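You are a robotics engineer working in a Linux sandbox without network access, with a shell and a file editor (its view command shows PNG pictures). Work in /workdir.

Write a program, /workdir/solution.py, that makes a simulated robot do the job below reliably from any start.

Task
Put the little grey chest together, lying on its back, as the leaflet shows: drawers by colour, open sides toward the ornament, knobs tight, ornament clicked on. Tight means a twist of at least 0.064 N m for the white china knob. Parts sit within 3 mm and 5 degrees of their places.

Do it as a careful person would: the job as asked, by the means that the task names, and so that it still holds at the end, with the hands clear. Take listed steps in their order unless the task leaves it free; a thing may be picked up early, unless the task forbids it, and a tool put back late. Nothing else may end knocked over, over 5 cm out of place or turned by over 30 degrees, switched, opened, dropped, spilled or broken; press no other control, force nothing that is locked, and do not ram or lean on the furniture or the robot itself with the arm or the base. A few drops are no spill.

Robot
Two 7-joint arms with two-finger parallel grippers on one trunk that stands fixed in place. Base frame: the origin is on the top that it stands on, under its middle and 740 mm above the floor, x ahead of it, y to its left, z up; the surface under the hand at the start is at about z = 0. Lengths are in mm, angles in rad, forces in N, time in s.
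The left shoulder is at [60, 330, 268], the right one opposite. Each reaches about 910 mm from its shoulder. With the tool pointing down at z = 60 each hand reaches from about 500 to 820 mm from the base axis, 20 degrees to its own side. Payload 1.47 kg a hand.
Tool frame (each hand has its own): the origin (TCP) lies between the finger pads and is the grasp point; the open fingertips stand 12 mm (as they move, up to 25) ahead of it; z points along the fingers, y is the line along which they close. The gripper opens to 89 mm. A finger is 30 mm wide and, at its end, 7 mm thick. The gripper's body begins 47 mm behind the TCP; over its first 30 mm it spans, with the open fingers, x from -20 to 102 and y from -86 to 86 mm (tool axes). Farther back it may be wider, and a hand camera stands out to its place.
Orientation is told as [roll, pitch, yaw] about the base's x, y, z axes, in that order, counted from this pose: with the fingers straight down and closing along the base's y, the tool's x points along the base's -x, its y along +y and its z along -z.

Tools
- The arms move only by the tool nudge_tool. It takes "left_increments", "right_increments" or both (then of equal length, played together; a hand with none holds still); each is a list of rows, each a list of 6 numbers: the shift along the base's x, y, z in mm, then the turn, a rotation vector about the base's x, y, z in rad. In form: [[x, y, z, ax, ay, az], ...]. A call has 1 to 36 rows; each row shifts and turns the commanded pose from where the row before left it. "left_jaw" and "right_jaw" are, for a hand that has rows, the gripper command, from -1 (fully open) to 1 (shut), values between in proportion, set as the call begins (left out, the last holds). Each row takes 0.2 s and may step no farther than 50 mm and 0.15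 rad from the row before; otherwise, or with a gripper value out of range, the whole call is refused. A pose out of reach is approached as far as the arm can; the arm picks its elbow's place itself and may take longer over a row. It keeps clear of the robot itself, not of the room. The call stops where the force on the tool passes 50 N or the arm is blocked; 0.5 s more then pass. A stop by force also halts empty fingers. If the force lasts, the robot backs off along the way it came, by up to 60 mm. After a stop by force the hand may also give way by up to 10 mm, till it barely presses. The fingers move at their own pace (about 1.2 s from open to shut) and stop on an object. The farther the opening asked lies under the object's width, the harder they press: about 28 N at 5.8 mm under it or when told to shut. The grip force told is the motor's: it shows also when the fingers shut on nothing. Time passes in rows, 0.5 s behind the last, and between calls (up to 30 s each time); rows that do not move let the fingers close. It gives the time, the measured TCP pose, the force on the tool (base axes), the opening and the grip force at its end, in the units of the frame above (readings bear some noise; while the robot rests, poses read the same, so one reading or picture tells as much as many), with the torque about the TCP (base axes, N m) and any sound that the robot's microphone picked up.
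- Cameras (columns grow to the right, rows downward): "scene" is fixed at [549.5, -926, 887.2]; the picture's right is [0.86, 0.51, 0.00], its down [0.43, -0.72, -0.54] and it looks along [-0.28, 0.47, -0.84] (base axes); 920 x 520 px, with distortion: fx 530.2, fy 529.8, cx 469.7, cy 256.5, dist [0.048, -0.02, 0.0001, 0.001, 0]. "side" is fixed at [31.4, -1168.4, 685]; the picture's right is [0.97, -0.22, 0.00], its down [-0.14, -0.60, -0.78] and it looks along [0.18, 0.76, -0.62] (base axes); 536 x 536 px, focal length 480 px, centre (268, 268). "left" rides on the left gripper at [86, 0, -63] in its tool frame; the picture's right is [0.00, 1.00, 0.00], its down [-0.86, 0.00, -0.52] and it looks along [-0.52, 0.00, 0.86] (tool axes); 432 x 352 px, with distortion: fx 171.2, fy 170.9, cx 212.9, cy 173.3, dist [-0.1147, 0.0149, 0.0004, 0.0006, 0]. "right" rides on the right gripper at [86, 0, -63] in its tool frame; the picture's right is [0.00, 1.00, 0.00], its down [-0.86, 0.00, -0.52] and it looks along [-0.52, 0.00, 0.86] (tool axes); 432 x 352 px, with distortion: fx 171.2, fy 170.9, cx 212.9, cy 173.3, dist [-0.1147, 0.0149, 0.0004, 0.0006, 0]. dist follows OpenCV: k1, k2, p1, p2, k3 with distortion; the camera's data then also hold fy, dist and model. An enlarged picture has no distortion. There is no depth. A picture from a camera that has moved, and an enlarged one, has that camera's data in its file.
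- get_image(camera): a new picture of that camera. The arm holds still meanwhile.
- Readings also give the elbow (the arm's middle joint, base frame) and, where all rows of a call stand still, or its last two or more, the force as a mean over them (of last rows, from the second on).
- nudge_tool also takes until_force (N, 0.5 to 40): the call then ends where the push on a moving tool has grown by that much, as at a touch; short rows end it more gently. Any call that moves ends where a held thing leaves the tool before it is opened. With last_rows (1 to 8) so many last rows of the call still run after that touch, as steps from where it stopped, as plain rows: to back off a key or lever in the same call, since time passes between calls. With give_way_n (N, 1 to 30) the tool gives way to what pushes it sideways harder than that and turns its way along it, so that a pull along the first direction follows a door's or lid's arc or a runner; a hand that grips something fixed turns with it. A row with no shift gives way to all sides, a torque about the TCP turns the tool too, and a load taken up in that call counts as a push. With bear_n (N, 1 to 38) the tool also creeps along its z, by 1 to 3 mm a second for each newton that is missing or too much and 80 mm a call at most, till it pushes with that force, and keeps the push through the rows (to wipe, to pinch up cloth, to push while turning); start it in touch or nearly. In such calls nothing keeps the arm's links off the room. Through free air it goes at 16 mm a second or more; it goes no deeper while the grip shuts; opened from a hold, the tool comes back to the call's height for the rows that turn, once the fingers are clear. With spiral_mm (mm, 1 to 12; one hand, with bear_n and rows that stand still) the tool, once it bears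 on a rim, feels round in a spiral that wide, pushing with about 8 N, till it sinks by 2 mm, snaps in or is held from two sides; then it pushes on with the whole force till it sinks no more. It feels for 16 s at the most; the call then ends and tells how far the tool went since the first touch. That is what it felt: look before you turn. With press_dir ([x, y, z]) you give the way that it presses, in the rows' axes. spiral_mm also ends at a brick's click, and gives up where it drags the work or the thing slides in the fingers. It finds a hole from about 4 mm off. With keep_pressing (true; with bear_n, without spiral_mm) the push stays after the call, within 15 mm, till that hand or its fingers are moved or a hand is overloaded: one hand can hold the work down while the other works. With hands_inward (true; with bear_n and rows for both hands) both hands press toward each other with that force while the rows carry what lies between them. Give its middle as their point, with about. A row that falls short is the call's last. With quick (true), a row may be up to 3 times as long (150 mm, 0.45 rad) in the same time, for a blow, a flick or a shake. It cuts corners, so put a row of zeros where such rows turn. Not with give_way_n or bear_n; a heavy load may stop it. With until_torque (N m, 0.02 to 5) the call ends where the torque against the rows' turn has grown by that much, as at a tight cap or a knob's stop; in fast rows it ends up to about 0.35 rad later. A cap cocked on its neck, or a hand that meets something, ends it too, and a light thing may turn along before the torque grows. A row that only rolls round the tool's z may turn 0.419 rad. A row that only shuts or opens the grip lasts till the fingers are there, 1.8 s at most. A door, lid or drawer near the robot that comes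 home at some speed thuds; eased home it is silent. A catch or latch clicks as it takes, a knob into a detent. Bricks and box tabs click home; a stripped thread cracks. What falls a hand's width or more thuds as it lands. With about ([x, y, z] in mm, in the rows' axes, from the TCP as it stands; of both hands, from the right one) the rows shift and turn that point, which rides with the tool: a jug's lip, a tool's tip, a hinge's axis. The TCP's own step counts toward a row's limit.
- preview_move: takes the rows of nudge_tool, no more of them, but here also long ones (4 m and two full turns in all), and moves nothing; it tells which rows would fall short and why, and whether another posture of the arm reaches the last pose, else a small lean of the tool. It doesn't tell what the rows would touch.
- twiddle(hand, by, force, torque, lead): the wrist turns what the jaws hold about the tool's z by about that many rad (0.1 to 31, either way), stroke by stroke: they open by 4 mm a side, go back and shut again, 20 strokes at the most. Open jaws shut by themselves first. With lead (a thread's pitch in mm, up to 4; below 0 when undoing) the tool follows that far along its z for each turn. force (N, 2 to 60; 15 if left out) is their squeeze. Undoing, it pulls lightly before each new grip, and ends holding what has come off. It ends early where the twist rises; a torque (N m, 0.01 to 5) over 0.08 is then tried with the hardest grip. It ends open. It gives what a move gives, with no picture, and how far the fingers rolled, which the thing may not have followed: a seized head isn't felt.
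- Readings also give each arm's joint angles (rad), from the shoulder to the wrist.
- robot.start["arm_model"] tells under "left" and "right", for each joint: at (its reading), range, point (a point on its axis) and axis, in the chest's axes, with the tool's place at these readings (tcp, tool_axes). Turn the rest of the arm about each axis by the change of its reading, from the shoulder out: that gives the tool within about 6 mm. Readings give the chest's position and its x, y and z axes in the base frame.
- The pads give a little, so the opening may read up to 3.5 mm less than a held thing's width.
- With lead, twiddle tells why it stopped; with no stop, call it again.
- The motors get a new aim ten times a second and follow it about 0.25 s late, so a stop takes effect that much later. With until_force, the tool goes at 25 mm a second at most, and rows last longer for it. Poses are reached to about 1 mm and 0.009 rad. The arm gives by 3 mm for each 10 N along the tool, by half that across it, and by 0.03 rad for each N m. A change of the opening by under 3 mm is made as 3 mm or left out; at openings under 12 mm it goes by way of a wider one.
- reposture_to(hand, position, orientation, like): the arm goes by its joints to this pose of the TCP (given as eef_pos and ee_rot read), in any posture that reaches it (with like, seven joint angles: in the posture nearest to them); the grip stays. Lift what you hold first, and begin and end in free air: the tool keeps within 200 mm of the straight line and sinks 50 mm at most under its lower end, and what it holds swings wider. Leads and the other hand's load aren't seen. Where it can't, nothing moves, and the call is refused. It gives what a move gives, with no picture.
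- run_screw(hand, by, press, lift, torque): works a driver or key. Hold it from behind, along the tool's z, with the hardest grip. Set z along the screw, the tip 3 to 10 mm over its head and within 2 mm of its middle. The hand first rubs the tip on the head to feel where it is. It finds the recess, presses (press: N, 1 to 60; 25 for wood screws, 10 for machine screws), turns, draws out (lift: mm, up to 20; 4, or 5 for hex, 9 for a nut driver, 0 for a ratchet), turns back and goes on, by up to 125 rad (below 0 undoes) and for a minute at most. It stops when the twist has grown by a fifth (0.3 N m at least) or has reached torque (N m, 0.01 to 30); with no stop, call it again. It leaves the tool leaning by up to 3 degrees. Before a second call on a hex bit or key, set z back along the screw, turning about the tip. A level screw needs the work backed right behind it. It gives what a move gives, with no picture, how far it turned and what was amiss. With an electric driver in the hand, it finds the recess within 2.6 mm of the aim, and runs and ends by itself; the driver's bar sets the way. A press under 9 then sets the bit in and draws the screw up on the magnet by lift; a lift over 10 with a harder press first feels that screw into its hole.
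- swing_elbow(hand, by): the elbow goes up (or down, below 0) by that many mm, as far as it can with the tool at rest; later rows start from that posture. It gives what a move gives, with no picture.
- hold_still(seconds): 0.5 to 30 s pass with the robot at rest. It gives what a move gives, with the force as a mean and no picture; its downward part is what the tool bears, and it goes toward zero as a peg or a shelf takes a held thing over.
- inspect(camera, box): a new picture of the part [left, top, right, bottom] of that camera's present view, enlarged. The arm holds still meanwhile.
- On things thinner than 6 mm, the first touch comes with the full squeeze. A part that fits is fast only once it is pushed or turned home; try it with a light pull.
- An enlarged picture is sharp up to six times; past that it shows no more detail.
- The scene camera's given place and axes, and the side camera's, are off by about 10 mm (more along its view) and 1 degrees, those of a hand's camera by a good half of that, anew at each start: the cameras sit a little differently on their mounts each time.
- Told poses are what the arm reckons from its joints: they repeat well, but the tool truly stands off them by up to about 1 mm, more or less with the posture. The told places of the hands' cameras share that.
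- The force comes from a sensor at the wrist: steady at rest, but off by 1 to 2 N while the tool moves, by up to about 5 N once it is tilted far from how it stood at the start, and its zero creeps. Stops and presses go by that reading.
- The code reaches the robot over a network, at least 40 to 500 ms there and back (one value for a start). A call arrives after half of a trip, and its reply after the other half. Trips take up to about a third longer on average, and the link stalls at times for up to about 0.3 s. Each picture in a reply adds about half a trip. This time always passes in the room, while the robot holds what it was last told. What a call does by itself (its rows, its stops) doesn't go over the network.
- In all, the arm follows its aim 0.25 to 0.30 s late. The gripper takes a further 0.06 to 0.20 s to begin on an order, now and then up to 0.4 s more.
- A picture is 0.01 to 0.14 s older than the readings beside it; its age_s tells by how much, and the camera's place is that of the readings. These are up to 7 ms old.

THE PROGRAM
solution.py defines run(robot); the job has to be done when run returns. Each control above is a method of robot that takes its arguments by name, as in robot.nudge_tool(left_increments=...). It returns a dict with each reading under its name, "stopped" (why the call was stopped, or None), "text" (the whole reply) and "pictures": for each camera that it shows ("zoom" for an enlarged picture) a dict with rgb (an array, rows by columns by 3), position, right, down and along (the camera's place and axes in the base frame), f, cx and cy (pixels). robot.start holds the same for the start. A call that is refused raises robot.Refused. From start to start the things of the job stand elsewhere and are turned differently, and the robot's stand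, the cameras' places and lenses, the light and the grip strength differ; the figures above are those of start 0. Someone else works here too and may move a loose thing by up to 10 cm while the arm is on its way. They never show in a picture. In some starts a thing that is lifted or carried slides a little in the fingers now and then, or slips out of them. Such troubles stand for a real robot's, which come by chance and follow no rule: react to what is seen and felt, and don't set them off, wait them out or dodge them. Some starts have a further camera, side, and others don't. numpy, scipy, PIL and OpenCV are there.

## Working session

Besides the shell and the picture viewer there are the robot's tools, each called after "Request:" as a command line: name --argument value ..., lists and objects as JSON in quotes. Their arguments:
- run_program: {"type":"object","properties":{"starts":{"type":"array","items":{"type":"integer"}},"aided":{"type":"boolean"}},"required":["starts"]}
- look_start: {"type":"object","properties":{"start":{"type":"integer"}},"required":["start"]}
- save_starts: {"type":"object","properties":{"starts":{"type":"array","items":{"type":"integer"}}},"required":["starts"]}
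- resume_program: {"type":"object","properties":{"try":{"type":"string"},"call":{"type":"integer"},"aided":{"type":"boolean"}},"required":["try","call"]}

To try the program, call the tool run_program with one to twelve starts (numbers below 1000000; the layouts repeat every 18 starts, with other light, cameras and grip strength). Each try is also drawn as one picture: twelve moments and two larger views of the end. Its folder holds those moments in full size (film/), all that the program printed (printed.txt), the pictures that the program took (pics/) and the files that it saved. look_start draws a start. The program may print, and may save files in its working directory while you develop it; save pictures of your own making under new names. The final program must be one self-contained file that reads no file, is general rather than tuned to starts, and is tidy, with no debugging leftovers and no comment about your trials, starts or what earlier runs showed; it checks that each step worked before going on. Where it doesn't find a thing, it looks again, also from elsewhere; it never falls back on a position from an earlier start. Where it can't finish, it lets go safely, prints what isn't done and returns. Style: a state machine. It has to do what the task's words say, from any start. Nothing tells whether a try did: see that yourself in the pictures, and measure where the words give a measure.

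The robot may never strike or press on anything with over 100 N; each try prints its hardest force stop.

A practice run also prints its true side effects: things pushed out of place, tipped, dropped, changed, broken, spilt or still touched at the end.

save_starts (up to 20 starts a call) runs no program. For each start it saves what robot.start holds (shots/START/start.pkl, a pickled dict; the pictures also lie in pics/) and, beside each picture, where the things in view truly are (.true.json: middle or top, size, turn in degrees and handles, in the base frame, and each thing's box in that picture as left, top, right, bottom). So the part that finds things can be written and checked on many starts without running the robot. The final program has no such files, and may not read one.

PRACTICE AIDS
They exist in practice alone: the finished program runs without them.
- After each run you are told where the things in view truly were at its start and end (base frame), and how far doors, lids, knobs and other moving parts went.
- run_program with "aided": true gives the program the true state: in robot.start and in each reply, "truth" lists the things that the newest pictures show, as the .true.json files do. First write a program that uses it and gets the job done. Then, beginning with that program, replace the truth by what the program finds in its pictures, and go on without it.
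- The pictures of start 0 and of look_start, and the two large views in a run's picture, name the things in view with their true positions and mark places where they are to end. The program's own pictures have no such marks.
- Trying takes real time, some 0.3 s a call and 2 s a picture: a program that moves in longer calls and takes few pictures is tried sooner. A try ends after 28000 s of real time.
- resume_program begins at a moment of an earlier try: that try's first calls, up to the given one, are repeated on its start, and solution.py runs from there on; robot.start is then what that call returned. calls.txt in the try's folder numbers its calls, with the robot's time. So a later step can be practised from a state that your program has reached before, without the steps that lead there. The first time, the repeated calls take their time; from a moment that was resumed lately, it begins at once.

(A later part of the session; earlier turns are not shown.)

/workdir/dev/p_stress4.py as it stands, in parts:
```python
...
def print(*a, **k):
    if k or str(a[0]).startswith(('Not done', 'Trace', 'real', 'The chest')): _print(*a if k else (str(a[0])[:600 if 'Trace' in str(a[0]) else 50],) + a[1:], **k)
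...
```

```bash
cd /workdir && cat src/25_room.py && sed -n 1,140p src/20_arm.py
```

```text
# ---------------------------------------------------------------- room to move

TRAVEL = 240.0      # the TCP's height for crossing the bench
STAND_OFF = 85.0    # from this far back along the tool a thing is looked at and approached
BERTH = 20.0        # with less between its own parts, the robot may refuse a move

# Boxes as (pose, low, high): the walls, and the foot, plate, pole and head of the robot's mast.
POLE = frame((0, 0, 100), turn(Y * -0.2))
FIXTURES = [(np.eye(4), (650, -2000, 0), (900, 2000, 2000)), (np.eye(4), (-2000, 900, 0), (2000, 1200, 2000)),
            (np.eye(4), (-46, -46, 0), (46, 46, 85)), (np.eye(4), (-120, -31, 83), (66, 31, 106)),
            (POLE, (-18, -18, 0), (18, 18, 900)), (POLE, (-70, -70, 600), (70, 70, 900))]
# Balls that fill the mast where it may stand in a camera's view.
MAST = np.vstack([between(25 * Z, 60 * Z, 2, 48), between((-105, 0, 95), (50, 0, 95), 7, 30),
                  between(100 * Z, put(POLE, 400 * Z), 18, 18)])


def ball_gap(balls, others):
    apart = np.linalg.norm(balls[:, None, :3] - others[None, :, :3], axis=2)
    return (apart - balls[:, None, 3] - others[None, :, 3]).min()


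@dataclass
class Reach:
    """An arm's way down to a pose: high above the bench, then just short of the pose, then at it."""
    arm: Arm
    joints: np.ndarray      # the posture at `high`
    high: np.ndarray
    goal: np.ndarray
    merit: float
    swept: np.ndarray       # balls round the hand's body and the links, all along the way

    @property
    def way_out(self):
        """A load comes and goes straight from above, empty fingers along themselves."""
        return Z if self.arm.load else -self.goal[:3, 2]

    @property
    def near(self):
        return shifted(self.goal, STAND_OFF * self.way_out)


class Room:
    """What one arm has to keep clear of: the fixtures, these (shape, pose) things, itself and the other arm."""

    def __init__(self, arm, other, other_joints, things, chest):
        self.arm, self.bases, self.chest = arm, (arm.base, other.base), chest
        self.trespass = 10.0    # how far a leaning hand and its arm may get into the leaflets' strip
        self.columns = np.vstack([arm.column, other.column]) + [0, 0, 0, 23]
        self.other = np.vstack([other.column, other.links(other_joints),
                                carried(other.forward(other_joints)[0], hand_balls(89))])
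        boxes = FIXTURES + [(pose, *box) for shape, pose in things for box in shape.boxes]
        self.frames = np.array([inverse(pose) for pose, _, _ in boxes])
        self.low, self.high = (np.array([box[k] for box in boxes], float)[:, None] for k in (1, 2))

    def gap(self, balls):
        local = balls[:, :3] @ self.frames[:, :3, :3].transpose(0, 2, 1) + self.frames[:, None, :3, 3]
        out = np.maximum(self.low - local, local - self.high)
        away = np.linalg.norm(np.maximum(out, 0), axis=2) + np.minimum(out.max(axis=2), 0)
        return (away - balls[:, 3]).min()

    def leaflet_gap(self, balls):
        """How far balls are from the strip along the wall where leaflets may lean; it is narrowest by the chest."""
        x, y, z, radius = balls.T
        foot = 380 if self.chest is None else np.interp(abs(y - self.chest[1, 3]), (280, 360), (470, 380))
        return (np.maximum((foot - x) * 0.87 + z * 0.5, z - 280) - radius).min()

    def posture_gaps(self, joints, hand):
        """The gaps between the arm's links and things, the hand and its own arm, and the two arms."""
        links = self.arm.links(joints)
        return (min(self.gap(links), lowest(links)),
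                min(ball_gap(hand, np.vstack([self.columns, links[:9]])), 250 * (3.1 - joints[3])),
                ball_gap(np.vstack([hand, links]), self.other))

    def overhead(self, pose):
        """The pose brought up to the height for crossing, and out from the arms' bases and the mast."""
        place = pose[:3, 3] * [1, 1, 0]
        for base, least in ((self.bases[0], 225), (self.bases[1], 240), (np.zeros(3), 130)):
            place = base + unit(place - base) * max(norm(place - base), least)
        return frame(place + Z * max(pose[2, 3], TRAVEL), pose[:3, :3])

    def reach(self, goal, opening, beyond, rolls):
        """The way down to a pose and on through the poses `beyond` it, or None if there is none."""
        high, leaning = self.overhead(goal @ frame(-Z * STAND_OFF)), lean_of(goal) > 0.25
        stages = [[shifted(goal, away * way_out) for away in (25, 55, STAND_OFF)]
                  for way_out in (-goal[:3, 2], Z)[:1 + leaning]]
        stages = [poses + [frame((high + poses[-1])[:3, 3] / 2, goal[:3, :3])] for poses in stages]
        poses = [high, *stages[0][::-1], goal, *beyond, *sum(stages[1:], [])]
        if max(norm(pose[:3, 3] - 220 * pose[:3, 2] - self.arm.points[1]) for pose in poses) > 800:
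            return None
        hands = [carried(pose, hand_balls(opening)) for pose in poses]
        swept = np.vstack(hands)
        gap, strip = self.gap(swept), self.leaflet_gap(swept)
        if (gap < 2 or self.gap(carried(goal, hand_balls(max(opening - 2 * CLEARANCE, 0)))) < 0 or lowest(swept) < 0.5
                or ball_gap(swept, self.columns) < 0):
            return None
        for roll in rolls:
            postures, bodies, berth = [], [], BERTH
            for pose, hand in zip(poses, hands):
                joints = self.arm.solve(pose, roll, postures[-1] if postures else None)
                if joints is None:
                    break
                postures.append(joints)
                bodies.append(np.vstack([hand[:5], self.arm.links(joints)]))
                gaps = self.posture_gaps(joints, hand)
                berth = min(berth, *gaps)
                if (berth < 0 or pose is high and gaps[1] < BERTH + 13
                        or leaning and self.leaflet_gap(bodies[-1]) < -self.trespass):
                    break
            else:
                stretch = max(0.0, 1.1 - min(joints[3] for joints in postures)) + max(0.0, abs(postures[0][0]) - 2.4)
                merit = min(gap, 22) + 0.4 * min(strip, 15) + 1.5 * (berth - BERTH) - 5 * abs(roll) - 25 * stretch
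                return Reach(self.arm, postures[0], high, goal, merit, np.vstack(bodies))
        return None

    def gaps(self, joints, balls):
        """In a posture for crossing: the gap to anything solid, and that to the leaflets' strip."""
        hand = carried(self.arm.forward(joints)[0], balls)
        links, own, other = self.posture_gaps(joints, hand)
        return np.array([min(self.gap(hand), links, own - BERTH, other - 2 * BERTH, lowest(hand) - 90),
                         self.leaflet_gap(np.vstack([hand, self.arm.links(joints)]))])

    def drawn_in(self, joints):
        """A posture like this one with the hand higher and at an easy distance from its base."""
        pose = self.arm.forward(joints)[0]
        out = (pose[:3, 3] - self.arm.base) * [1, 1, 0]
        place = self.arm.base + unit(out) * np.clip(norm(out), 250, 330) + Z * 340
        return self.arm.solve(frame(place, pose[:3, :3]), joints[4], joints)

    def ways(self, end, balls):
        """Lists of postures that take the arm, with these balls round its hand, safely to a posture."""
        start, chance = self.arm.joints, np.random.default_rng()
        least = np.minimum(np.minimum(self.gaps(start, balls), self.gaps(end, balls)) - 8, 12)

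        def free(*way):
            if any(joints is None or not self.arm.within_range(joints) for joints in way[1:]):
                return False
            postures = np.vstack([np.linspace(a, b, 2 + int(abs(b - a).max() / 0.12)) for a, b in chain(*way)])
            return all((self.gaps(joints, balls) > least).all() for joints in chance.permutation(postures))

        first, last = self.drawn_in(start), self.drawn_in(end)
        yield from (way + [end] for way in ([], [first], [last], [first, last]) if free(start, *way, end))
        branches = [[start]]
        for count in range(1200):
            branch = branches[chance.integers(len(branches))] if count > 150 else branches[0]
            via = branch[-1] + chance.uniform(0, 0.8) * (end - branch[-1]) + chance.normal(0, 0.35, 7)
            if free(branch[-1], via):
                branches += [branch + [via]] if len(branch) < 3 else []
                if free(via, end):
                    yield branch[1:] + [via, end]


# ---------------------------------------------------------------- the arms

class Setback(Exception):
    """A step did not work out; the message tells what was seen or felt."""


class Blocked(Setback):
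    """An arm did not get where it was sent."""


class Astray(Blocked):
    """An arm got where it was sent, but in another posture."""


class Lost(Setback):
    """A part is not where it was thought to be."""


class Missed(Lost, Blocked):
    """The fingers did not close on a part as they should."""


class Cramped(Setback):
    """No hand has room to take a part where it lies."""


class ChestLost(Setback):
    """The chest is not where it was thought to be."""


CAMERA = (86, 0, -63)       # in the tool frame


def fingertips_ahead(width):
    """How far the fingertips stand ahead of the TCP; the fingers swing on 55 mm links."""
    return math.sqrt(55 ** 2 - (width / 2 - 8.9) ** 2) - 29.44


def fingertip_corners(width):
    return [(x, side * (width / 2 + 7), fingertips_ahead(width)) for x in (-15, 15) for side in (-1, 1)]


def hand_balls(width):
    """Balls (x, y, z, radius) in the tool frame that fill the hand and its camera."""
    tip, half = fingertips_ahead(width), width / 2
    balls = [(86, 0, -69, 22), (62, 0, -98, 16), (0, 0, -78, 34), (0, 0, -115, 50), (0, 0, -170, 48)]
    for side in (-1, 1):
        for x in (-11.5, 0, 11.5):
            balls += [(x, side * (half + 3.5), tip - back, 3.5) for back in (3.5, 10)]
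            balls += [(x * 0.8, side * (half + 5.5), tip - back, 5.5) for back in (19, 28)]
        balls += [(x, side * (half + 9), tip - 42, 10) for x in (-6, 6)]
        balls += [(0, side * (half + 14), tip - 58, 17), (0, side * (half / 2 + 42), -68, 21)]
    return np.array(balls)


def carried(pose, balls):
    return np.c_[put(pose, balls[:, :3]), balls[:, 3]]


def lowest(balls):
    return (balls[:, 2] - balls[:, 3]).min()


def between(start, end, count, radius):
    return np.c_[np.linspace(start, end, count), np.full(count, radius)]


class Arm:
    """One arm: its readings, its kinematics and its plain moves."""

    # The forearm's roll picks the posture; rolled over, the hand gets close to its own base.
    ROLLS = (0.0, 0.3, -0.3, 2.65, -2.65, 0.9, -0.9, 1.6, -1.6)

    def __init__(self, robot, name):
        self.robot, self.name, self.reply = robot, name, robot.start
        model = robot.start["arm_model"][name]
        trunk = frame(robot.start["chest position"], np.array(robot.start["chest axes"]).T)
        self.rest = np.array(model["at"], float)
        self.low, self.high = np.array(model["range"], float).T
        self.points = put(trunk, model["point"])
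        self.axes = np.array(model["axis"], float) @ trunk[:3, :3].T
        self.axes /= np.linalg.norm(self.axes, axis=1, keepdims=True)
        self.tool = trunk @ frame(model["tcp"], Rotation.from_matrix(np.array(model["tool_axes"]).T).as_matrix())
        self.base = self.points[0] * [1, 1, 0]
        self.side = np.sign(self.base[1])
        self.column = between(self.base + 20 * Z, self.points[0], 7, 52)
        self.aim = self.pose        # where the tool would stand if its joints did not stick
        self.mount = np.eye(4)      # how its camera truly sits against the told pose
        self.view = None            # its camera's last whole picture
        self.load = None            # the part in its fingers
        self.taken = None           # that part's pose in the tool frame as it was taken
        self.held = None            # and as it was last measured
        self.gripped = 0.0          # the opening on that part
        self.way_in = None          # the Reach by which it came down to the bench

    def reading(self, what):
        return np.array(self.reply[f"{self.name}_{what}"], float)

    @property
    def pose(self):
        rotation = Rotation.from_euler("xyz", self.reading("ee_rot")).as_matrix()
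        return frame(self.reading("eef_pos"), rotation * [-1, 1, -1])

    @property
    def joints(self):
        return self.reading("joint angles")

    @property
    def width(self):
        return float(self.reading("width"))

    def forward(self, joints):
        """The tool's pose and each joint's point and axis at these joint angles."""
        rotation, place, points, axes = np.eye(3), np.zeros(3), [], []
        for point, axis, angle in zip(self.points, self.axes, joints - self.rest):
            points.append(rotation @ point + place)
            axes.append(rotation @ axis)
            rotation = rotation @ turn(axis * angle)
            place = points[-1] - rotation @ point
        return frame(place, rotation) @ self.tool, np.array(points), np.array(axes)

    def within_range(self, joints):
        clear_of_stops = (joints > self.low + 0.03).all() and (joints < self.high - 0.03).all()
        return clear_of_stops and joints[1] > -1.75 and joints[3] > 0.35

    def solve(self, goal, roll, seed=None):
        """Joint angles for a tool pose with this roll of the forearm, or None."""
        fresh = seed is None
        if fresh:
            out = bearing(goal[:3, 3] - 150 * goal[:3, 2] - self.base) * self.axes[0, 2]
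            swivel = -0.9 * np.sign(roll)
            rolled_over = (out - swivel, -0.4, swivel, 2.6, roll, -0.7, 0)
            seed = np.array(rolled_over if abs(roll) > 2 else (out, -0.1, 0, 2.0, roll, 1.0, 0), float)
            pose, _, axes = self.forward(seed)
            seed[6] += difference(goal, pose)[3:] @ axes[6]
        joints, free = np.array(seed), [0, 1, 2, 3, 5, 6]
        for _ in range(30):
            pose, points, axes = self.forward(joints)
```

```bash
cd /workdir && cat dev/wrap.py | head -80; cat dev/calls.py | head -30; python - <<'EOF'
import json
L=[json.loads(l) for l in open('runs/035_start16/log.jsonl')]
print(len(L), L[1200].keys())
for i in range(1192,1232):
    e=L[i]
    print(i, str(e)[:520])
EOF
```

```text
# ---- dev only: call log ----
import json as _json, time as _time, traceback as _tb, pickle as _pk, io as _io, base64 as _b64, zlib as _zl
np.set_printoptions(suppress=True, linewidth=250, precision=3, legacy='1.25') if np.__version__ >= '2' else np.set_printoptions(suppress=True, linewidth=250, precision=3)
class _Logged:
    def __init__(s, robot):
        s._r = robot; s.start = robot.start; s.Refused = robot.Refused; s._f = open('log.jsonl', 'w'); s._n = 0; s._ok = 0; s.clock = robot.start['clock']
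        s._t0 = _time.time(); s.truth = robot.start.get('truth'); s._put('start', {}, robot.start, 0); s._notes = open('notes.txt', 'w'); s._snaps = {}
    def _put(s, name, kw, r, dt):
        d = {k: v for k, v in r.items() if k not in ('pictures',)}
        d['pictures'] = {c: {k: v for k, v in p.items() if k != 'rgb'} for c, p in (r.get('pictures') or {}).items()}
        if r.get('truth'): s.truth = r['truth']
        s.clock = r.get('clock', s.clock)
        s._f.write(_json.dumps(dict(n=s._n, name=name, kw=kw, reply=d, dt=round(dt, 2), t=round(_time.time() - s._t0, 1)), default=lambda o: o.tolist() if hasattr(o, 'tolist') else str(o)) + '\n'); s._f.flush()
    def __getattr__(s, name):
        def call(**kw):
            t = _time.time(); s._n += 1
            try: r = getattr(s._r, name)(**kw)
            except s.Refused as e:
                s._put(name, kw, {'refused': str(e)}, _time.time() - t); raise
            s._ok += 1; s._put(name, kw, r, _time.time() - t); return r
        return call
def note(*a): print(*a, file=LOG._notes, flush=True)
def _consts(): return {k: v for k, v in globals().items() if isinstance(v, (Kind, Shape))}
def _freeze(job):
    names = {id(v): k for k, v in _consts().items()}
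    class P(_pk.Pickler):
        def persistent_id(s, o):
            if id(o) in names: return names[id(o)]
            if o is job.robot: return 'robot'
            if isinstance(o, (View, BaseException)) or (isinstance(o, dict) and 'rgb' in o): return 'none'
            if isinstance(o, type) and globals().get(o.__name__) is o: return 'class ' + o.__name__
    f = _io.BytesIO(); P(f).dump(job.__dict__); return _zl.compress(f.getvalue())
def _thaw(data, robot):
    class U(_pk.Unpickler):
        def persistent_load(s, k): return robot if k == 'robot' else None if k == 'none' else globals()[k.split()[-1]]
    return U(_io.BytesIO(_zl.decompress(data))).load()
def snapshot(job, state):
    note(f"[{LOG.clock:.0f}s n{LOG._n} c{LOG._ok} r{_time.time() - LOG._t0:.0f}] {state.name}", job.part.name if job.part else "")
    LOG._snaps[LOG._ok, state.name] = _freeze(job)
    _pk.dump(LOG._snaps, open('snaps.pkl', 'wb'))
_run = globals().get('_run', run)
def run(robot):
    global LOG
    LOG = _Logged(robot)
    try:
        if 'RESUME' in globals():
            LOG._ok = RESUME[0]; job = Job(LOG); job.__dict__.update(_thaw(_b64.b64decode(RESUME[2]), LOG))
            for arm in job.arms: arm.reply = robot.start if 'left_eef_pos' in robot.start else arm.reply
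            globals().get('probe', lambda job, state: job.run(state))(job, State[RESUME[1]])
        else: _run(LOG)
    except Exception: print(_tb.format_exc()); note(_tb.format_exc())
import sys,json,numpy as np
np.set_printoptions(suppress=True,linewidth=200,precision=3)
run,a,b=sys.argv[1],int(sys.argv[2]),int(sys.argv[3])
for l in open(f'/workdir/runs/{run}/log.jsonl'):
    d=json.loads(l); r=d['reply']; k=d['kw']
    if not a<=d['n']<=b: continue
    h=k.get('hand') or ('left' if 'left_increments' in k else 'right')
    s=f"{d['n']} {d['name'][:7]} {h[0]} "
    if d['name']=='reposture_to': s+=f"to {np.round(k['position'])} like {np.round(k['like'],2)} "
    elif h+'_increments' in k: R=np.array(k[h+'_increments']); s+=f"{len(R)}r {R.sum(0)[:3].round(2)}{(R.sum(0)[3:]*1e3).round().astype(int)} "+' '.join(f'{x}={round(v,2) if isinstance(v,float) else v}' for x,v in k.items() if 'incr' not in x)+' '
    else: s+=str(k)+' '
    if 'refused' in r: s+='REFUSED '+r['refused']
    if h+'_eef_pos' in r and d['name']!='preview_move':
        s+=f"-> t{r['clock']} {r[h+'_eef_pos']} {r[h+'_ee_rot']} F{r[h+'_force']} T{r[h+'_ft_torque']} w{r[h+'_width']}"
        if len(sys.argv)>4: s+=f" q{np.round(r[h+'_joint angles'],2)}"
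        extra=[x for x in r['text'].split('\n') if not x.startswith(('left_','right_','clock','chest','truth'))]
        s+=' '+' | '.join(extra)[:260]
    elif d['name']=='preview_move': s+=r['text'][:200]
    print(s)
1396 dict_keys(['n', 'name', 'kw', 'reply', 'dt', 't'])
1192 {'n': 1192, 'name': 'nudge_tool', 'kw': {'until_force': 15, 'right_increments': [[0.036855481414981094, -0.07425004444072866, 0.0, 0.0002726835037174246, 0.0005663879978121949, 0.1173630599446572], [0.036855481414981094, -0.07425004444072866, 0.0, 0.0002726835037174246, 0.0005663879978121949, 0.1173630599446572], [0.036855481414981094, -0.07425004444072866, 0.0, 0.0002726835037174246, 0.0005663879978121949, 0.1173630599446572], [0.036855481414981094, -0.07425004444072866, 0.0, 0.0002726835037174246, 0.0005663879978
1193 {'n': 1193, 'name': 'twiddle', 'kw': {'hand': 'right', 'by': 12, 'lead': 1.0, 'torque': 0.12}, 'reply': {'stopped': 'the twist at the wrist rose to the torque asked for', 'text': 'clock: 3043.8\nleft_eef_pos: [-273.5, 702.9, 329.6]\nleft_ee_rot: [0.003, 0.0, -0.841]\nleft_force: [-0.2, -0.6, 0.1]\nleft_mean force: [0.07, -0.46, 0.01]\nleft_ft_torque: [0.04, 0.04, 0.0]\nleft_width: 39.5\nleft_gripper_force: 0.0\nleft_joint angles: [-2.162, 0.073, -0.147, 1.663, 0.014, 1.405, -0.01]\nleft_elbow: [13.0, 387.0, 556.0]\
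1194 {'n': 1194, 'name': 'nudge_tool', 'kw': {'right_increments': [[0.0, 0.0, 8.11196009742738, 0.0, 0.0, 0.0], [0.0, 0.0, 8.11196009742738, 0.0, 0.0, 0.0], [0.0, 0.0, 8.11196009742738, 0.0, 0.0, 0.0]]}, 'reply': {'stopped': None, 'text': "clock: 3045.2\nleft_eef_pos: [-273.5, 702.9, 329.6]\nleft_ee_rot: [0.003, 0.0, -0.841]\nleft_force: [-0.1, -0.4, 0.0]\nleft_ft_torque: [0.01, 0.06, 0.0]\nleft_width: 39.5\nleft_gripper_force: 0.1\nleft_joint angles: [-2.162, 0.073, -0.147, 1.663, 0.014, 1.405, -0.01]\nleft_elbow: [13.
1195 {'n': 1195, 'name': 'nudge_tool', 'kw': {'until_force': 15, 'right_increments': [[0.9908205911295909, -2.2135009776960146, -0.02564788308714583, 0.003438252254988746, -0.01049658902204478, -5.4999999999541915e-06]]}, 'reply': {'stopped': None, 'text': "clock: 3046.0\nleft_eef_pos: [-273.5, 702.9, 329.6]\nleft_ee_rot: [0.003, 0.0, -0.841]\nleft_force: [-0.1, -0.5, -0.1]\nleft_ft_torque: [0.02, 0.06, 0.0]\nleft_width: 39.5\nleft_gripper_force: 0.0\nleft_joint angles: [-2.162, 0.073, -0.147, 1.663, 0.014, 1.405, -0.01
1196 {'n': 1196, 'name': 'nudge_tool', 'kw': {'right_increments': [[0.0, 0.0, 0.0, 0.0, 0.0, 0.0]], 'right_jaw': 1.0}, 'reply': {'stopped': None, 'text': "clock: 3047.5\nleft_eef_pos: [-273.5, 702.9, 329.6]\nleft_ee_rot: [0.003, 0.0, -0.841]\nleft_force: [0.0, -0.5, 0.1]\nleft_mean force: [0.08, -0.5, 0.0]\nleft_ft_torque: [0.02, 0.07, 0.0]\nleft_width: 39.5\nleft_gripper_force: 0.1\nleft_joint angles: [-2.162, 0.073, -0.147, 1.663, 0.014, 1.405, -0.01]\nleft_elbow: [13.0, 387.0, 556.0]\nright_eef_pos: [385.8, -281.9, 1
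1197 {'n': 1197, 'name': 'nudge_tool', 'kw': {'until_force': 4, 'right_increments': [[0.0, 0.0, -1.4850603444561794, 0.0, 0.0, 0.0], [0.0, 0.0, -1.4850603444561794, 0.0, 0.0, 0.0], [0.0, 0.0, -1.4850603444561794, 0.0, 0.0, 0.0], [0.0, 0.0, -1.4850603444561794, 0.0, 0.0, 0.0], [0.0, 0.0, -1.4850603444561794, 0.0, 0.0, 0.0], [0.0, 0.0, -1.4850603444561794, 0.0, 0.0, 0.0], [0.0, 0.0, -1.4850603444561794, 0.0, 0.0, 0.0], [0.0, 0.0, -1.4850603444561794, 0.0, 0.0, 0.0], [0.0, 0.0, -1.4850603444561794, 0.0, 0.0, 0.0], [0.0, 0.
1198 {'n': 1198, 'name': 'nudge_tool', 'kw': {'left_increments': [[0.0, 0.0, 0.0, 0.0, 0.0, 0.0]], 'left_jaw': 0.09909909909909909}, 'reply': {'stopped': None, 'text': "clock: 3056.0\nleft_eef_pos: [-273.5, 702.9, 329.6]\nleft_ee_rot: [0.003, 0.0, -0.841]\nleft_force: [0.1, -0.7, 0.0]\nleft_mean force: [0.11, -0.49, -0.02]\nleft_ft_torque: [0.05, 0.08, 0.0]\nleft_width: 39.5\nleft_gripper_force: 0.0\nleft_joint angles: [-2.162, 0.073, -0.147, 1.663, 0.014, 1.405, -0.01]\nleft_elbow: [13.0, 387.0, 556.0]\nright_eef_pos: 
1199 {'n': 1199, 'name': 'nudge_tool', 'kw': {'right_increments': [[0.0, 0.0, 13.46209447795057, 0.0, 0.0, 0.0], [0.0, 0.0, 13.46209447795057, 0.0, 0.0, 0.0], [0.0, 0.0, 13.46209447795057, 0.0, 0.0, 0.0], [0.0, 0.0, 13.46209447795057, 0.0, 0.0, 0.0], [0.0, 0.0, 13.46209447795057, 0.0, 0.0, 0.0], [0.0, 0.0, 13.46209447795057, 0.0, 0.0, 0.0]]}, 'reply': {'stopped': None, 'text': "clock: 3057.8\nleft_eef_pos: [-273.5, 702.9, 329.6]\nleft_ee_rot: [0.003, 0.0, -0.841]\nleft_force: [0.0, -0.5, -0.1]\nleft_ft_torque: [0.02, 0.
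1200 {'n': 1200, 'name': 'nudge_tool', 'kw': {'right_increments': [[0.18852539159851744, -0.014834677668545737, 17.258229939688974, 0.0, 0.0, 0.0], [0.18852539159851744, -0.014834677668545737, 17.258229939688974, 0.0, 0.0, 0.0]]}, 'reply': {'stopped': None, 'text': "clock: 3058.9\nleft_eef_pos: [-273.5, 702.9, 329.6]\nleft_ee_rot: [0.003, 0.0, -0.841]\nleft_force: [0.2, -0.9, 0.1]\nleft_ft_torque: [0.08, 0.09, 0.0]\nleft_width: 39.5\nleft_gripper_force: 0.1\nleft_joint angles: [-2.162, 0.073, -0.147, 1.663, 0.014, 1.405
1201 {'n': 1201, 'name': 'reposture_to', 'kw': {'hand': 'right', 'position': [265.7769595326785, -690.345281249462, 305.751524595478], 'orientation': [-0.05920306337409731, -0.02617685354308641, 1.444866840286493], 'like': [-1.3246314479234869, -0.23462811573984754, 0.21193486456654467, 2.0615973936395737, 0.117, 1.3008612423585677, 0.5489461366279059]}, 'reply': {'stopped': None, 'text': 'clock: 3061.6\nleft_eef_pos: [-273.5, 702.9, 329.6]\nleft_ee_rot: [0.003, 0.0, -0.841]\nleft_force: [0.1, -0.5, 0.0]\nleft_ft_torque
1202 {'n': 1202, 'name': 'reposture_to', 'kw': {'hand': 'right', 'position': [-272.97939324522395, -702.8969323931067, 329.8670405253921], 'orientation': [-8.408407890514447e-06, 1.3740009439100476e-05, 0.8415921264991174], 'like': [-2.300262895846974, 0.07174376852030492, -0.00013027086691064227, 1.6641947872791472, 0.0, 1.4057224847171357, -0.00010772674418824124]}, 'reply': {'stopped': None, 'text': 'clock: 3064.3\nleft_eef_pos: [-273.5, 702.9, 329.6]\nleft_ee_rot: [0.003, 0.0, -0.841]\nleft_force: [-0.1, -0.5, -0.1]
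1203 {'n': 1203, 'name': 'reposture_to', 'kw': {'hand': 'left', 'position': [-160.22703018942968, 575.7997391366357, 340.0002320295512], 'orientation': [0.003086977746909303, 0.0013559990436844416, -0.8404042781126118], 'like': [-2.3328315016521795, -0.504109225258368, 0.022328337022235672, 2.192405449490648, 0.014, 1.4518231737995826, -0.01403775920538463]}, 'reply': {'stopped': None, 'text': 'clock: 3066.0\nleft_eef_pos: [-159.8, 575.8, 339.8]\nleft_ee_rot: [0.001, 0.003, -0.841]\nleft_force: [0.2, -0.6, -0.2]\nleft_f
1204 {'n': 1204, 'name': 'reposture_to', 'kw': {'hand': 'left', 'position': [341.9716295664618, 500.9342798850746, 339.60220441103684], 'orientation': [0.0013313659476179573, 0.0008306795701231717, -2.2759645105119954], 'like': [-0.5211197591442781, -0.5044890699468771, -0.018518834248341713, 2.193841523358287, -0.008, 1.450894584435631, 0.32894337423469805]}, 'reply': {'stopped': None, 'text': 'clock: 3068.9\nleft_eef_pos: [341.7, 500.5, 339.7]\nleft_ee_rot: [0.002, -0.002, -2.276]\nleft_force: [0.3, -0.5, -0.2]\nleft_
1205 {'n': 1205, 'name': 'reposture_to', 'kw': {'hand': 'left', 'position': [176.120546503827, 21.093123896684688, 339.9131463382952], 'orientation': [2.497793666456083e-05, 2.731740159145346e-05, 2.5720505488153558], 'like': [1.210760481711444, -0.5029781398937544, -3.766849668342801e-05, 2.1916830467165735, 0.0, 1.452789168871262, 0.6408867484693961]}, 'reply': {'stopped': None, 'text': 'clock: 3071.7\nleft_eef_pos: [175.8, 21.3, 339.7]\nleft_ee_rot: [0.0, -0.002, 2.567]\nleft_force: [-0.1, -0.3, -0.2]\nleft_ft_torque
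1206 {'n': 1206, 'name': 'reposture_to', 'kw': {'hand': 'left', 'position': [298.7970982792954, -304.79812700138234, 240.0], 'orientation': [0.0, 0.0, 2.5720525425310026], 'like': [1.2108596430410454, 0.8722663409770098, 3.7540960899029585e-05, 0.71875166770082, 0.0, 1.5504947103479934, 0.64110125079333]}, 'reply': {'stopped': None, 'text': 'clock: 3074.2\nleft_eef_pos: [298.7, -304.6, 239.5]\nleft_ee_rot: [-0.003, 0.005, 2.572]\nleft_force: [0.2, -0.8, -0.4]\nleft_ft_torque: [0.08, 0.08, 0.0]\nleft_width: 39.5\nleft_gr
1207 {'n': 1207, 'name': 'preview_move', 'kw': {'left_increments': [[-95.83012469151657, -10.233075193204172, -118.32743313229659, 3.398664909054086e-05, 0.0011656937453322501, 9.00847642638613e-06], [0.0, 0.0, -85.0, 0.0, 0.0, 0.0]]}, 'reply': {'stopped': None, 'text': 'left hand would fall short: row 1, 2 (row 1: the arm would meet the other arm; short by 6.0 mm and 0.0 rad; another posture of the arm reaches the last pose)', 'left hand would fall short': 'row 1, 2 (row 1: the arm would meet the other arm; short by 6.
1208 {'n': 1208, 'name': 'nudge_tool', 'kw': {'right_increments': [[0.0, 0.0, 0.0, 0.0, 0.0, 0.0]], 'right_jaw': 0.09909909909909909}, 'reply': {'stopped': None, 'text': "clock: 3082.0\nleft_eef_pos: [298.7, -304.3, 239.8]\nleft_ee_rot: [-0.002, 0.005, 2.572]\nleft_force: [-0.1, -0.6, -0.2]\nleft_mean force: [-0.06, -0.6, -0.08]\nleft_ft_torque: [0.04, 0.04, 0.0]\nleft_width: 39.5\nleft_gripper_force: 0.1\nleft_joint angles: [1.199, 0.86, 0.033, 0.742, -0.03, 1.538, 0.653]\nleft_elbow: [151.1, 91.0, 419.1]\nright_eef_po
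1209 {'n': 1209, 'name': 'reposture_to', 'kw': {'hand': 'left', 'position': [176.18195751001022, 21.113647529969455, 340.00074222990105], 'orientation': [-0.002818855223160499, 0.004441153866840519, 2.5734909192936666], 'like': [1.2823258503817916, -0.5053461622254083, -0.051327401238022215, 2.1928460541659507, -0.03, 1.4517899557616833, 0.6725257683895335]}, 'reply': {'stopped': None, 'text': 'clock: 3084.5\nleft_eef_pos: [175.5, 21.3, 339.9]\nleft_ee_rot: [-0.002, 0.007, 2.573]\nleft_force: [-0.1, -0.5, 0.0]\nleft_ft_
1210 {'n': 1210, 'name': 'reposture_to', 'kw': {'hand': 'left', 'position': [342.06297362587793, 500.44711731661334, 339.79477068023243], 'orientation': [-0.0013062497543470108, 0.0023108544844190337, -2.274999418800194], 'like': [-0.5434652411900642, -0.5054060199868815, 0.0009704499570901731, 2.194165069655071, -0.0015, 1.4509964379500249, 0.32385842842614093]}, 'reply': {'stopped': None, 'text': 'clock: 3087.5\nleft_eef_pos: [342.0, 500.6, 339.5]\nleft_ee_rot: [0.001, 0.0, -2.272]\nleft_force: [-0.2, -0.6, 0.1]\nleft
1211 {'n': 1211, 'name': 'reposture_to', 'kw': {'hand': 'left', 'position': [-159.99493064995238, 576.0000288651249, 339.9929276395863], 'orientation': [1.4105787533635894e-05, 2.0103788626268937e-05, -0.8415949100176852], 'like': [-2.2999304823801285, -0.5028120399737631, -5.9100085819653765e-05, 2.1913301393101423, 0.0, 1.4529928759000497, -0.00028314314771813966]}, 'reply': {'stopped': None, 'text': 'clock: 3090.4\nleft_eef_pos: [-159.9, 575.5, 339.7]\nleft_ee_rot: [0.002, -0.002, -0.843]\nleft_force: [0.0, -0.8, 0.3
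1212 {'n': 1212, 'name': 'reposture_to', 'kw': {'hand': 'left', 'position': [-273.24331049821154, 702.7451281822948, 329.8671146823773], 'orientation': [7.505897862303268e-06, 1.3760512400429192e-05, -0.841591890608534], 'like': [-2.300352147034439, 0.07187129592101227, 0.0004603497527484457, 1.6639963496429055, 0.0, 1.4056496779205336, -0.0001703090343716518]}, 'reply': {'stopped': None, 'text': 'clock: 3092.1\nleft_eef_pos: [-273.6, 703.0, 329.7]\nleft_ee_rot: [0.0, -0.002, -0.843]\nleft_force: [0.2, -0.6, 0.0]\nleft_
1213 {'n': 1213, 'name': 'reposture_to', 'kw': {'hand': 'right', 'position': [87.19138852137613, -918.4319445883926, 520.2489842051532], 'orientation': [-0.9767477739068743, 0.2805305866626071, 0.6807343929657085], 'like': [-1.2477324387825086, -0.16168445776564996, -0.360924817154438, 1.8068774099077376, 0.6699999999999999, 0.6879614819238518, 0.3324316167628841]}, 'reply': {'stopped': None, 'text': 'clock: 3094.2\nleft_eef_pos: [-273.7, 703.0, 329.8]\nleft_ee_rot: [0.0, -0.002, -0.843]\nleft_force: [-0.2, -0.3, -0.2]\
1214 {'n': 1214, 'name': 'reposture_to', 'kw': {'hand': 'right', 'position': [288.65897151001025, -852.5022275659397, 600.4491434528172], 'orientation': [-1.5051841347920036, -0.6599573811621364, 0.640393009508056], 'like': [-0.28246487756501715, -0.39636891553129994, -0.6288496343088761, 1.9507548198154754, 1.3299999999999998, -0.02907703615229662, 0.6738632335257682]}, 'reply': {'stopped': None, 'text': 'clock: 3096.2\nleft_eef_pos: [-273.7, 703.0, 329.8]\nleft_ee_rot: [0.0, -0.002, -0.843]\nleft_force: [-0.2, -0.3, 0
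1215 {'n': 1215, 'name': 'reposture_to', 'kw': {'hand': 'right', 'position': [285.12282442344065, -332.1079757037272, 240.0], 'orientation': [-5.551115123125783e-17, 0.30000000000000004, -0.5695401110587908], 'like': [1.6480702448699658, -0.8657378310625998, -1.1646992686177522, 2.238509639630951, 2.65, -1.4631540723045933, 1.3567264670515362]}, 'reply': {'stopped': None, 'text': 'clock: 3099.1\nleft_eef_pos: [-273.6, 703.0, 329.7]\nleft_ee_rot: [0.0, -0.002, -0.843]\nleft_force: [-0.2, -0.5, 0.0]\nleft_ft_torque: [0.01
1216 {'n': 1216, 'name': 'preview_move', 'kw': {'right_increments': [[-55.98525709868301, 0.6643220986001097, -123.11354475866811, -0.0002703786796572862, -0.000776760423205936, -0.00016750815664559772], [-21.15412538433057, 13.545407722280231, -81.20360157567652, 0.0, 0.0, 0.0]]}, 'reply': {'stopped': None, 'text': 'every row is in reach', 'every row is in reach': '', 'pictures': {}}, 'dt': 0.11, 't': 3203.9}
1217 {'n': 1217, 'name': 'nudge_tool', 'kw': {'right_increments': [[-9.846240266169097, 0.12859966481693164, -21.680283040707614, -6.759466991432156e-05, -0.000194190105801484, -4.187703916139943e-05], [-9.846240266169097, 0.12859966481693164, -21.680283040707614, -6.759466991432156e-05, -0.000194190105801484, -4.187703916139943e-05], [-9.846240266169097, 0.12859966481693164, -21.680283040707614, -6.759466991432156e-05, -0.000194190105801484, -4.187703916139943e-05], [-9.846240266169097, 0.12859966481693164, -21.6802830
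1218 {'n': 1218, 'name': 'nudge_tool', 'kw': {'until_force': 15, 'right_increments': [[-4.107200649562856, 0.01244218353623694, -9.06821636524246, -0.00010797188740165135, -0.0001683510577191891, 7.29943497344841e-05], [-4.107200649562856, 0.01244218353623694, -9.06821636524246, -0.00010797188740165135, -0.0001683510577191891, 7.29943497344841e-05], [-4.107200649562856, 0.01244218353623694, -9.06821636524246, -0.00010797188740165135, -0.0001683510577191891, 7.29943497344841e-05], [-4.107200649562856, 0.01244218353623694
1219 {'n': 1219, 'name': 'get_image', 'kw': {'camera': 'right'}, 'reply': {'stopped': None, 'text': 'taken', 'taken': '', 'pictures': {'right': {'position': [177.0, -298.8, 204.9], 'right': [0.5403, 0.8414, 0.0002], 'down': [0.8173, -0.5248, 0.2381], 'along': [0.2005, -0.1284, -0.9713], 'f': 171.2, 'cx': 212.9, 'cy': 173.3, 'fy': 170.9, 'dist': [-0.1147, 0.0149, 0.0004, 0.0006, 0.0], 'model': 'radial', 'age_s': 0.049}}}, 'dt': 0.64, 't': 3206.1}
1220 {'n': 1220, 'name': 'inspect', 'kw': {'camera': 'right', 'box': [172, 126, 258, 196]}, 'reply': {'stopped': None, 'text': '4.91 times; it has an f, cx and cy of its own', '4.91 times; it has an f, cx and cy of its own': '', 'pictures': {'zoom': {'position': [177.0, -298.8, 204.9], 'right': [0.5404, 0.8414, 0.0004], 'down': [0.8171, -0.5249, 0.2384], 'along': [0.2008, -0.1285, -0.9712], 'f': 840.7, 'cx': 205.6, 'cy': 236.8, 'age_s': 0.038}}}, 'dt': 0.48, 't': 3206.6}
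1221 {'n': 1221, 'name': 'nudge_tool', 'kw': {'until_force': 15, 'right_increments': [[-2.5990226613489766, 1.9387416856004847, -10.118050365424873, -8.624277929849987e-05, -0.00013476714600082142, -2.1604413545720795e-05], [-2.5990226613489766, 1.9387416856004847, -10.118050365424873, -8.624277929849987e-05, -0.00013476714600082142, -2.1604413545720795e-05], [-2.5990226613489766, 1.9387416856004847, -10.118050365424873, -8.624277929849987e-05, -0.00013476714600082142, -2.1604413545720795e-05], [-2.5990226613489766, 1.9
1222 {'n': 1222, 'name': 'nudge_tool', 'kw': {'until_force': 6, 'right_increments': [[-0.8919029262720591, 0.5832021985135548, -3.39792434721661, 7.174759300463206e-05, 3.3184271874159774e-05, 1.937140980389542e-05], [-0.8919029262720591, 0.5832021985135548, -3.39792434721661, 7.174759300463206e-05, 3.3184271874159774e-05, 1.937140980389542e-05], [-0.8919029262720591, 0.5832021985135548, -3.39792434721661, 7.174759300463206e-05, 3.3184271874159774e-05, 1.937140980389542e-05], [-0.8919029262720591, 0.5832021985135548, -3
1223 {'n': 1223, 'name': 'nudge_tool', 'kw': {'left_increments': [[0.0, 0.0, 0.0, 0.0, 0.0, 0.0]], 'left_jaw': 0.09909909909909909}, 'reply': {'stopped': None, 'text': "clock: 3115.1\nleft_eef_pos: [-273.6, 703.0, 329.8]\nleft_ee_rot: [0.0, -0.002, -0.843]\nleft_force: [-0.2, -0.3, -0.3]\nleft_mean force: [-0.07, -0.3, 0.08]\nleft_ft_torque: [0.0, 0.02, -0.01]\nleft_width: 39.5\nleft_gripper_force: 0.1\nleft_joint angles: [-2.183, 0.073, -0.122, 1.662, 0.01, 1.407, -0.009]\nleft_elbow: [12.0, 387.1, 556.1]\nright_eef_po
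1224 {'n': 1224, 'name': 'nudge_tool', 'kw': {'right_increments': [[3.4296428521726576, -2.196068612172155, 13.165250118115841, 0.0, 0.0, 0.0], [3.4296428521726576, -2.196068612172155, 13.165250118115841, 0.0, 0.0, 0.0], [3.4296428521726576, -2.196068612172155, 13.165250118115841, 0.0, 0.0, 0.0], [3.4296428521726576, -2.196068612172155, 13.165250118115841, 0.0, 0.0, 0.0], [3.4296428521726576, -2.196068612172155, 13.165250118115841, 0.0, 0.0, 0.0], [3.4296428521726576, -2.196068612172155, 13.165250118115841, 0.0, 0.0, 0.
1225 {'n': 1225, 'name': 'nudge_tool', 'kw': {'right_increments': [[9.256018359269845, -0.350354783317916, 20.510849929130497, 0.0, 0.0, 0.0], [9.256018359269845, -0.350354783317916, 20.510849929130497, 0.0, 0.0, 0.0], [9.256018359269845, -0.350354783317916, 20.510849929130497, 0.0, 0.0, 0.0], [9.256018359269845, -0.350354783317916, 20.510849929130497, 0.0, 0.0, 0.0], [9.256018359269845, -0.350354783317916, 20.510849929130497, 0.0, 0.0, 0.0], [9.256018359269845, -0.350354783317916, 20.510849929130497, 0.0, 0.0, 0.0]]}, 
1226 {'n': 1226, 'name': 'reposture_to', 'kw': {'hand': 'right', 'position': [289.7696279297436, -855.6118018087991, 595.3687417341796], 'orientation': [-1.4880300103087678, -0.6134520463600331, 0.6192139192674064], 'like': [-0.344631447923487, -0.36462811573984755, -0.5890651354334553, 1.9475973936395734, 1.343, -0.015138757641432132, 0.6439461366279059]}, 'reply': {'stopped': None, 'text': 'clock: 3122.1\nleft_eef_pos: [-273.5, 703.0, 329.8]\nleft_ee_rot: [0.0, -0.002, -0.843]\nleft_force: [0.1, -0.2, 0.0]\nleft_ft_to
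1227 {'n': 1227, 'name': 'reposture_to', 'kw': {'hand': 'right', 'position': [-272.97939324522395, -702.8969323931067, 329.8670405253921], 'orientation': [-8.408407890514447e-06, 1.3740009439100476e-05, 0.8415921264991174], 'like': [-2.300262895846974, 0.07174376852030492, -0.00013027086691064227, 1.6641947872791472, 0.0, 1.4057224847171357, -0.00010772674418824124]}, 'reply': {'stopped': None, 'text': 'clock: 3125.8\nleft_eef_pos: [-273.6, 703.0, 329.8]\nleft_ee_rot: [0.0, -0.002, -0.843]\nleft_force: [0.0, -0.2, 0.1]\
1228 {'n': 1228, 'name': 'reposture_to', 'kw': {'hand': 'left', 'position': [-159.76884228463172, 576.2153797065753, 340.00001232484664], 'orientation': [0.000955077536806459, 8.700728253940859e-05, -0.8440067106583302], 'like': [-2.3244418685180577, -0.5029402319500625, 0.018593051652263885, 2.1913238343404333, 0.01, 1.4530036160792803, -0.012037863067202469]}, 'reply': {'stopped': None, 'text': 'clock: 3127.5\nleft_eef_pos: [-159.7, 575.8, 340.2]\nleft_ee_rot: [0.002, -0.002, -0.843]\nleft_force: [-0.1, -0.5, -0.1]\nl
1229 {'n': 1229, 'name': 'reposture_to', 'kw': {'hand': 'left', 'position': [341.98155358918217, 500.70709469083386, 340.11265256023455], 'orientation': [0.0006258728786916468, -0.0008071376901084282, -2.5392253177029005], 'like': [-0.5169263109741917, -0.5029427355551719, -0.02101684184604469, 2.1908001977639575, -0.0095, 1.4543493146443156, 0.06783873698962056]}, 'reply': {'stopped': None, 'text': 'clock: 3130.3\nleft_eef_pos: [342.7, 500.2, 340.3]\nleft_ee_rot: [-0.005, 0.001, -2.539]\nleft_force: [0.1, -0.3, 0.3]\nl
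1230 {'n': 1230, 'name': 'reposture_to', 'kw': {'hand': 'left', 'position': [176.32828379255986, 21.151652709144855, 339.9245905896451], 'orientation': [1.5514311171749284e-05, 0.0001164827874597929, 2.0484508857962935], 'like': [1.2101473780516168, -0.5028854711103438, -3.3683692089376866e-05, 2.1916003955279155, 0.0, 1.452698629288631, 0.11667747397924114]}, 'reply': {'stopped': None, 'text': 'clock: 3133.2\nleft_eef_pos: [175.5, 21.4, 340.1]\nleft_ee_rot: [-0.003, 0.002, 2.049]\nleft_force: [0.2, -0.5, 0.0]\nleft_ft_
1231 {'n': 1231, 'name': 'reposture_to', 'kw': {'hand': 'left', 'position': [298.6032470244442, -303.03040252820256, 240.0], 'orientation': [0.0, 0.0, 2.0484537669327034], 'like': [1.2102299477648764, 0.8522895271804868, 3.608119636533402e-05, 0.7539352240157284, 0.0, 1.535204313049576, 0.11687024841696614]}, 'reply': {'stopped': None, 'text': 'clock: 3135.7\nleft_eef_pos: [298.9, -302.9, 240.0]\nleft_ee_rot: [0.004, -0.002, 2.051]\nleft_force: [-0.3, -0.5, -0.1]\nleft_ft_torque: [0.01, 0.01, -0.01]\nleft_width: 39.5\nl
```

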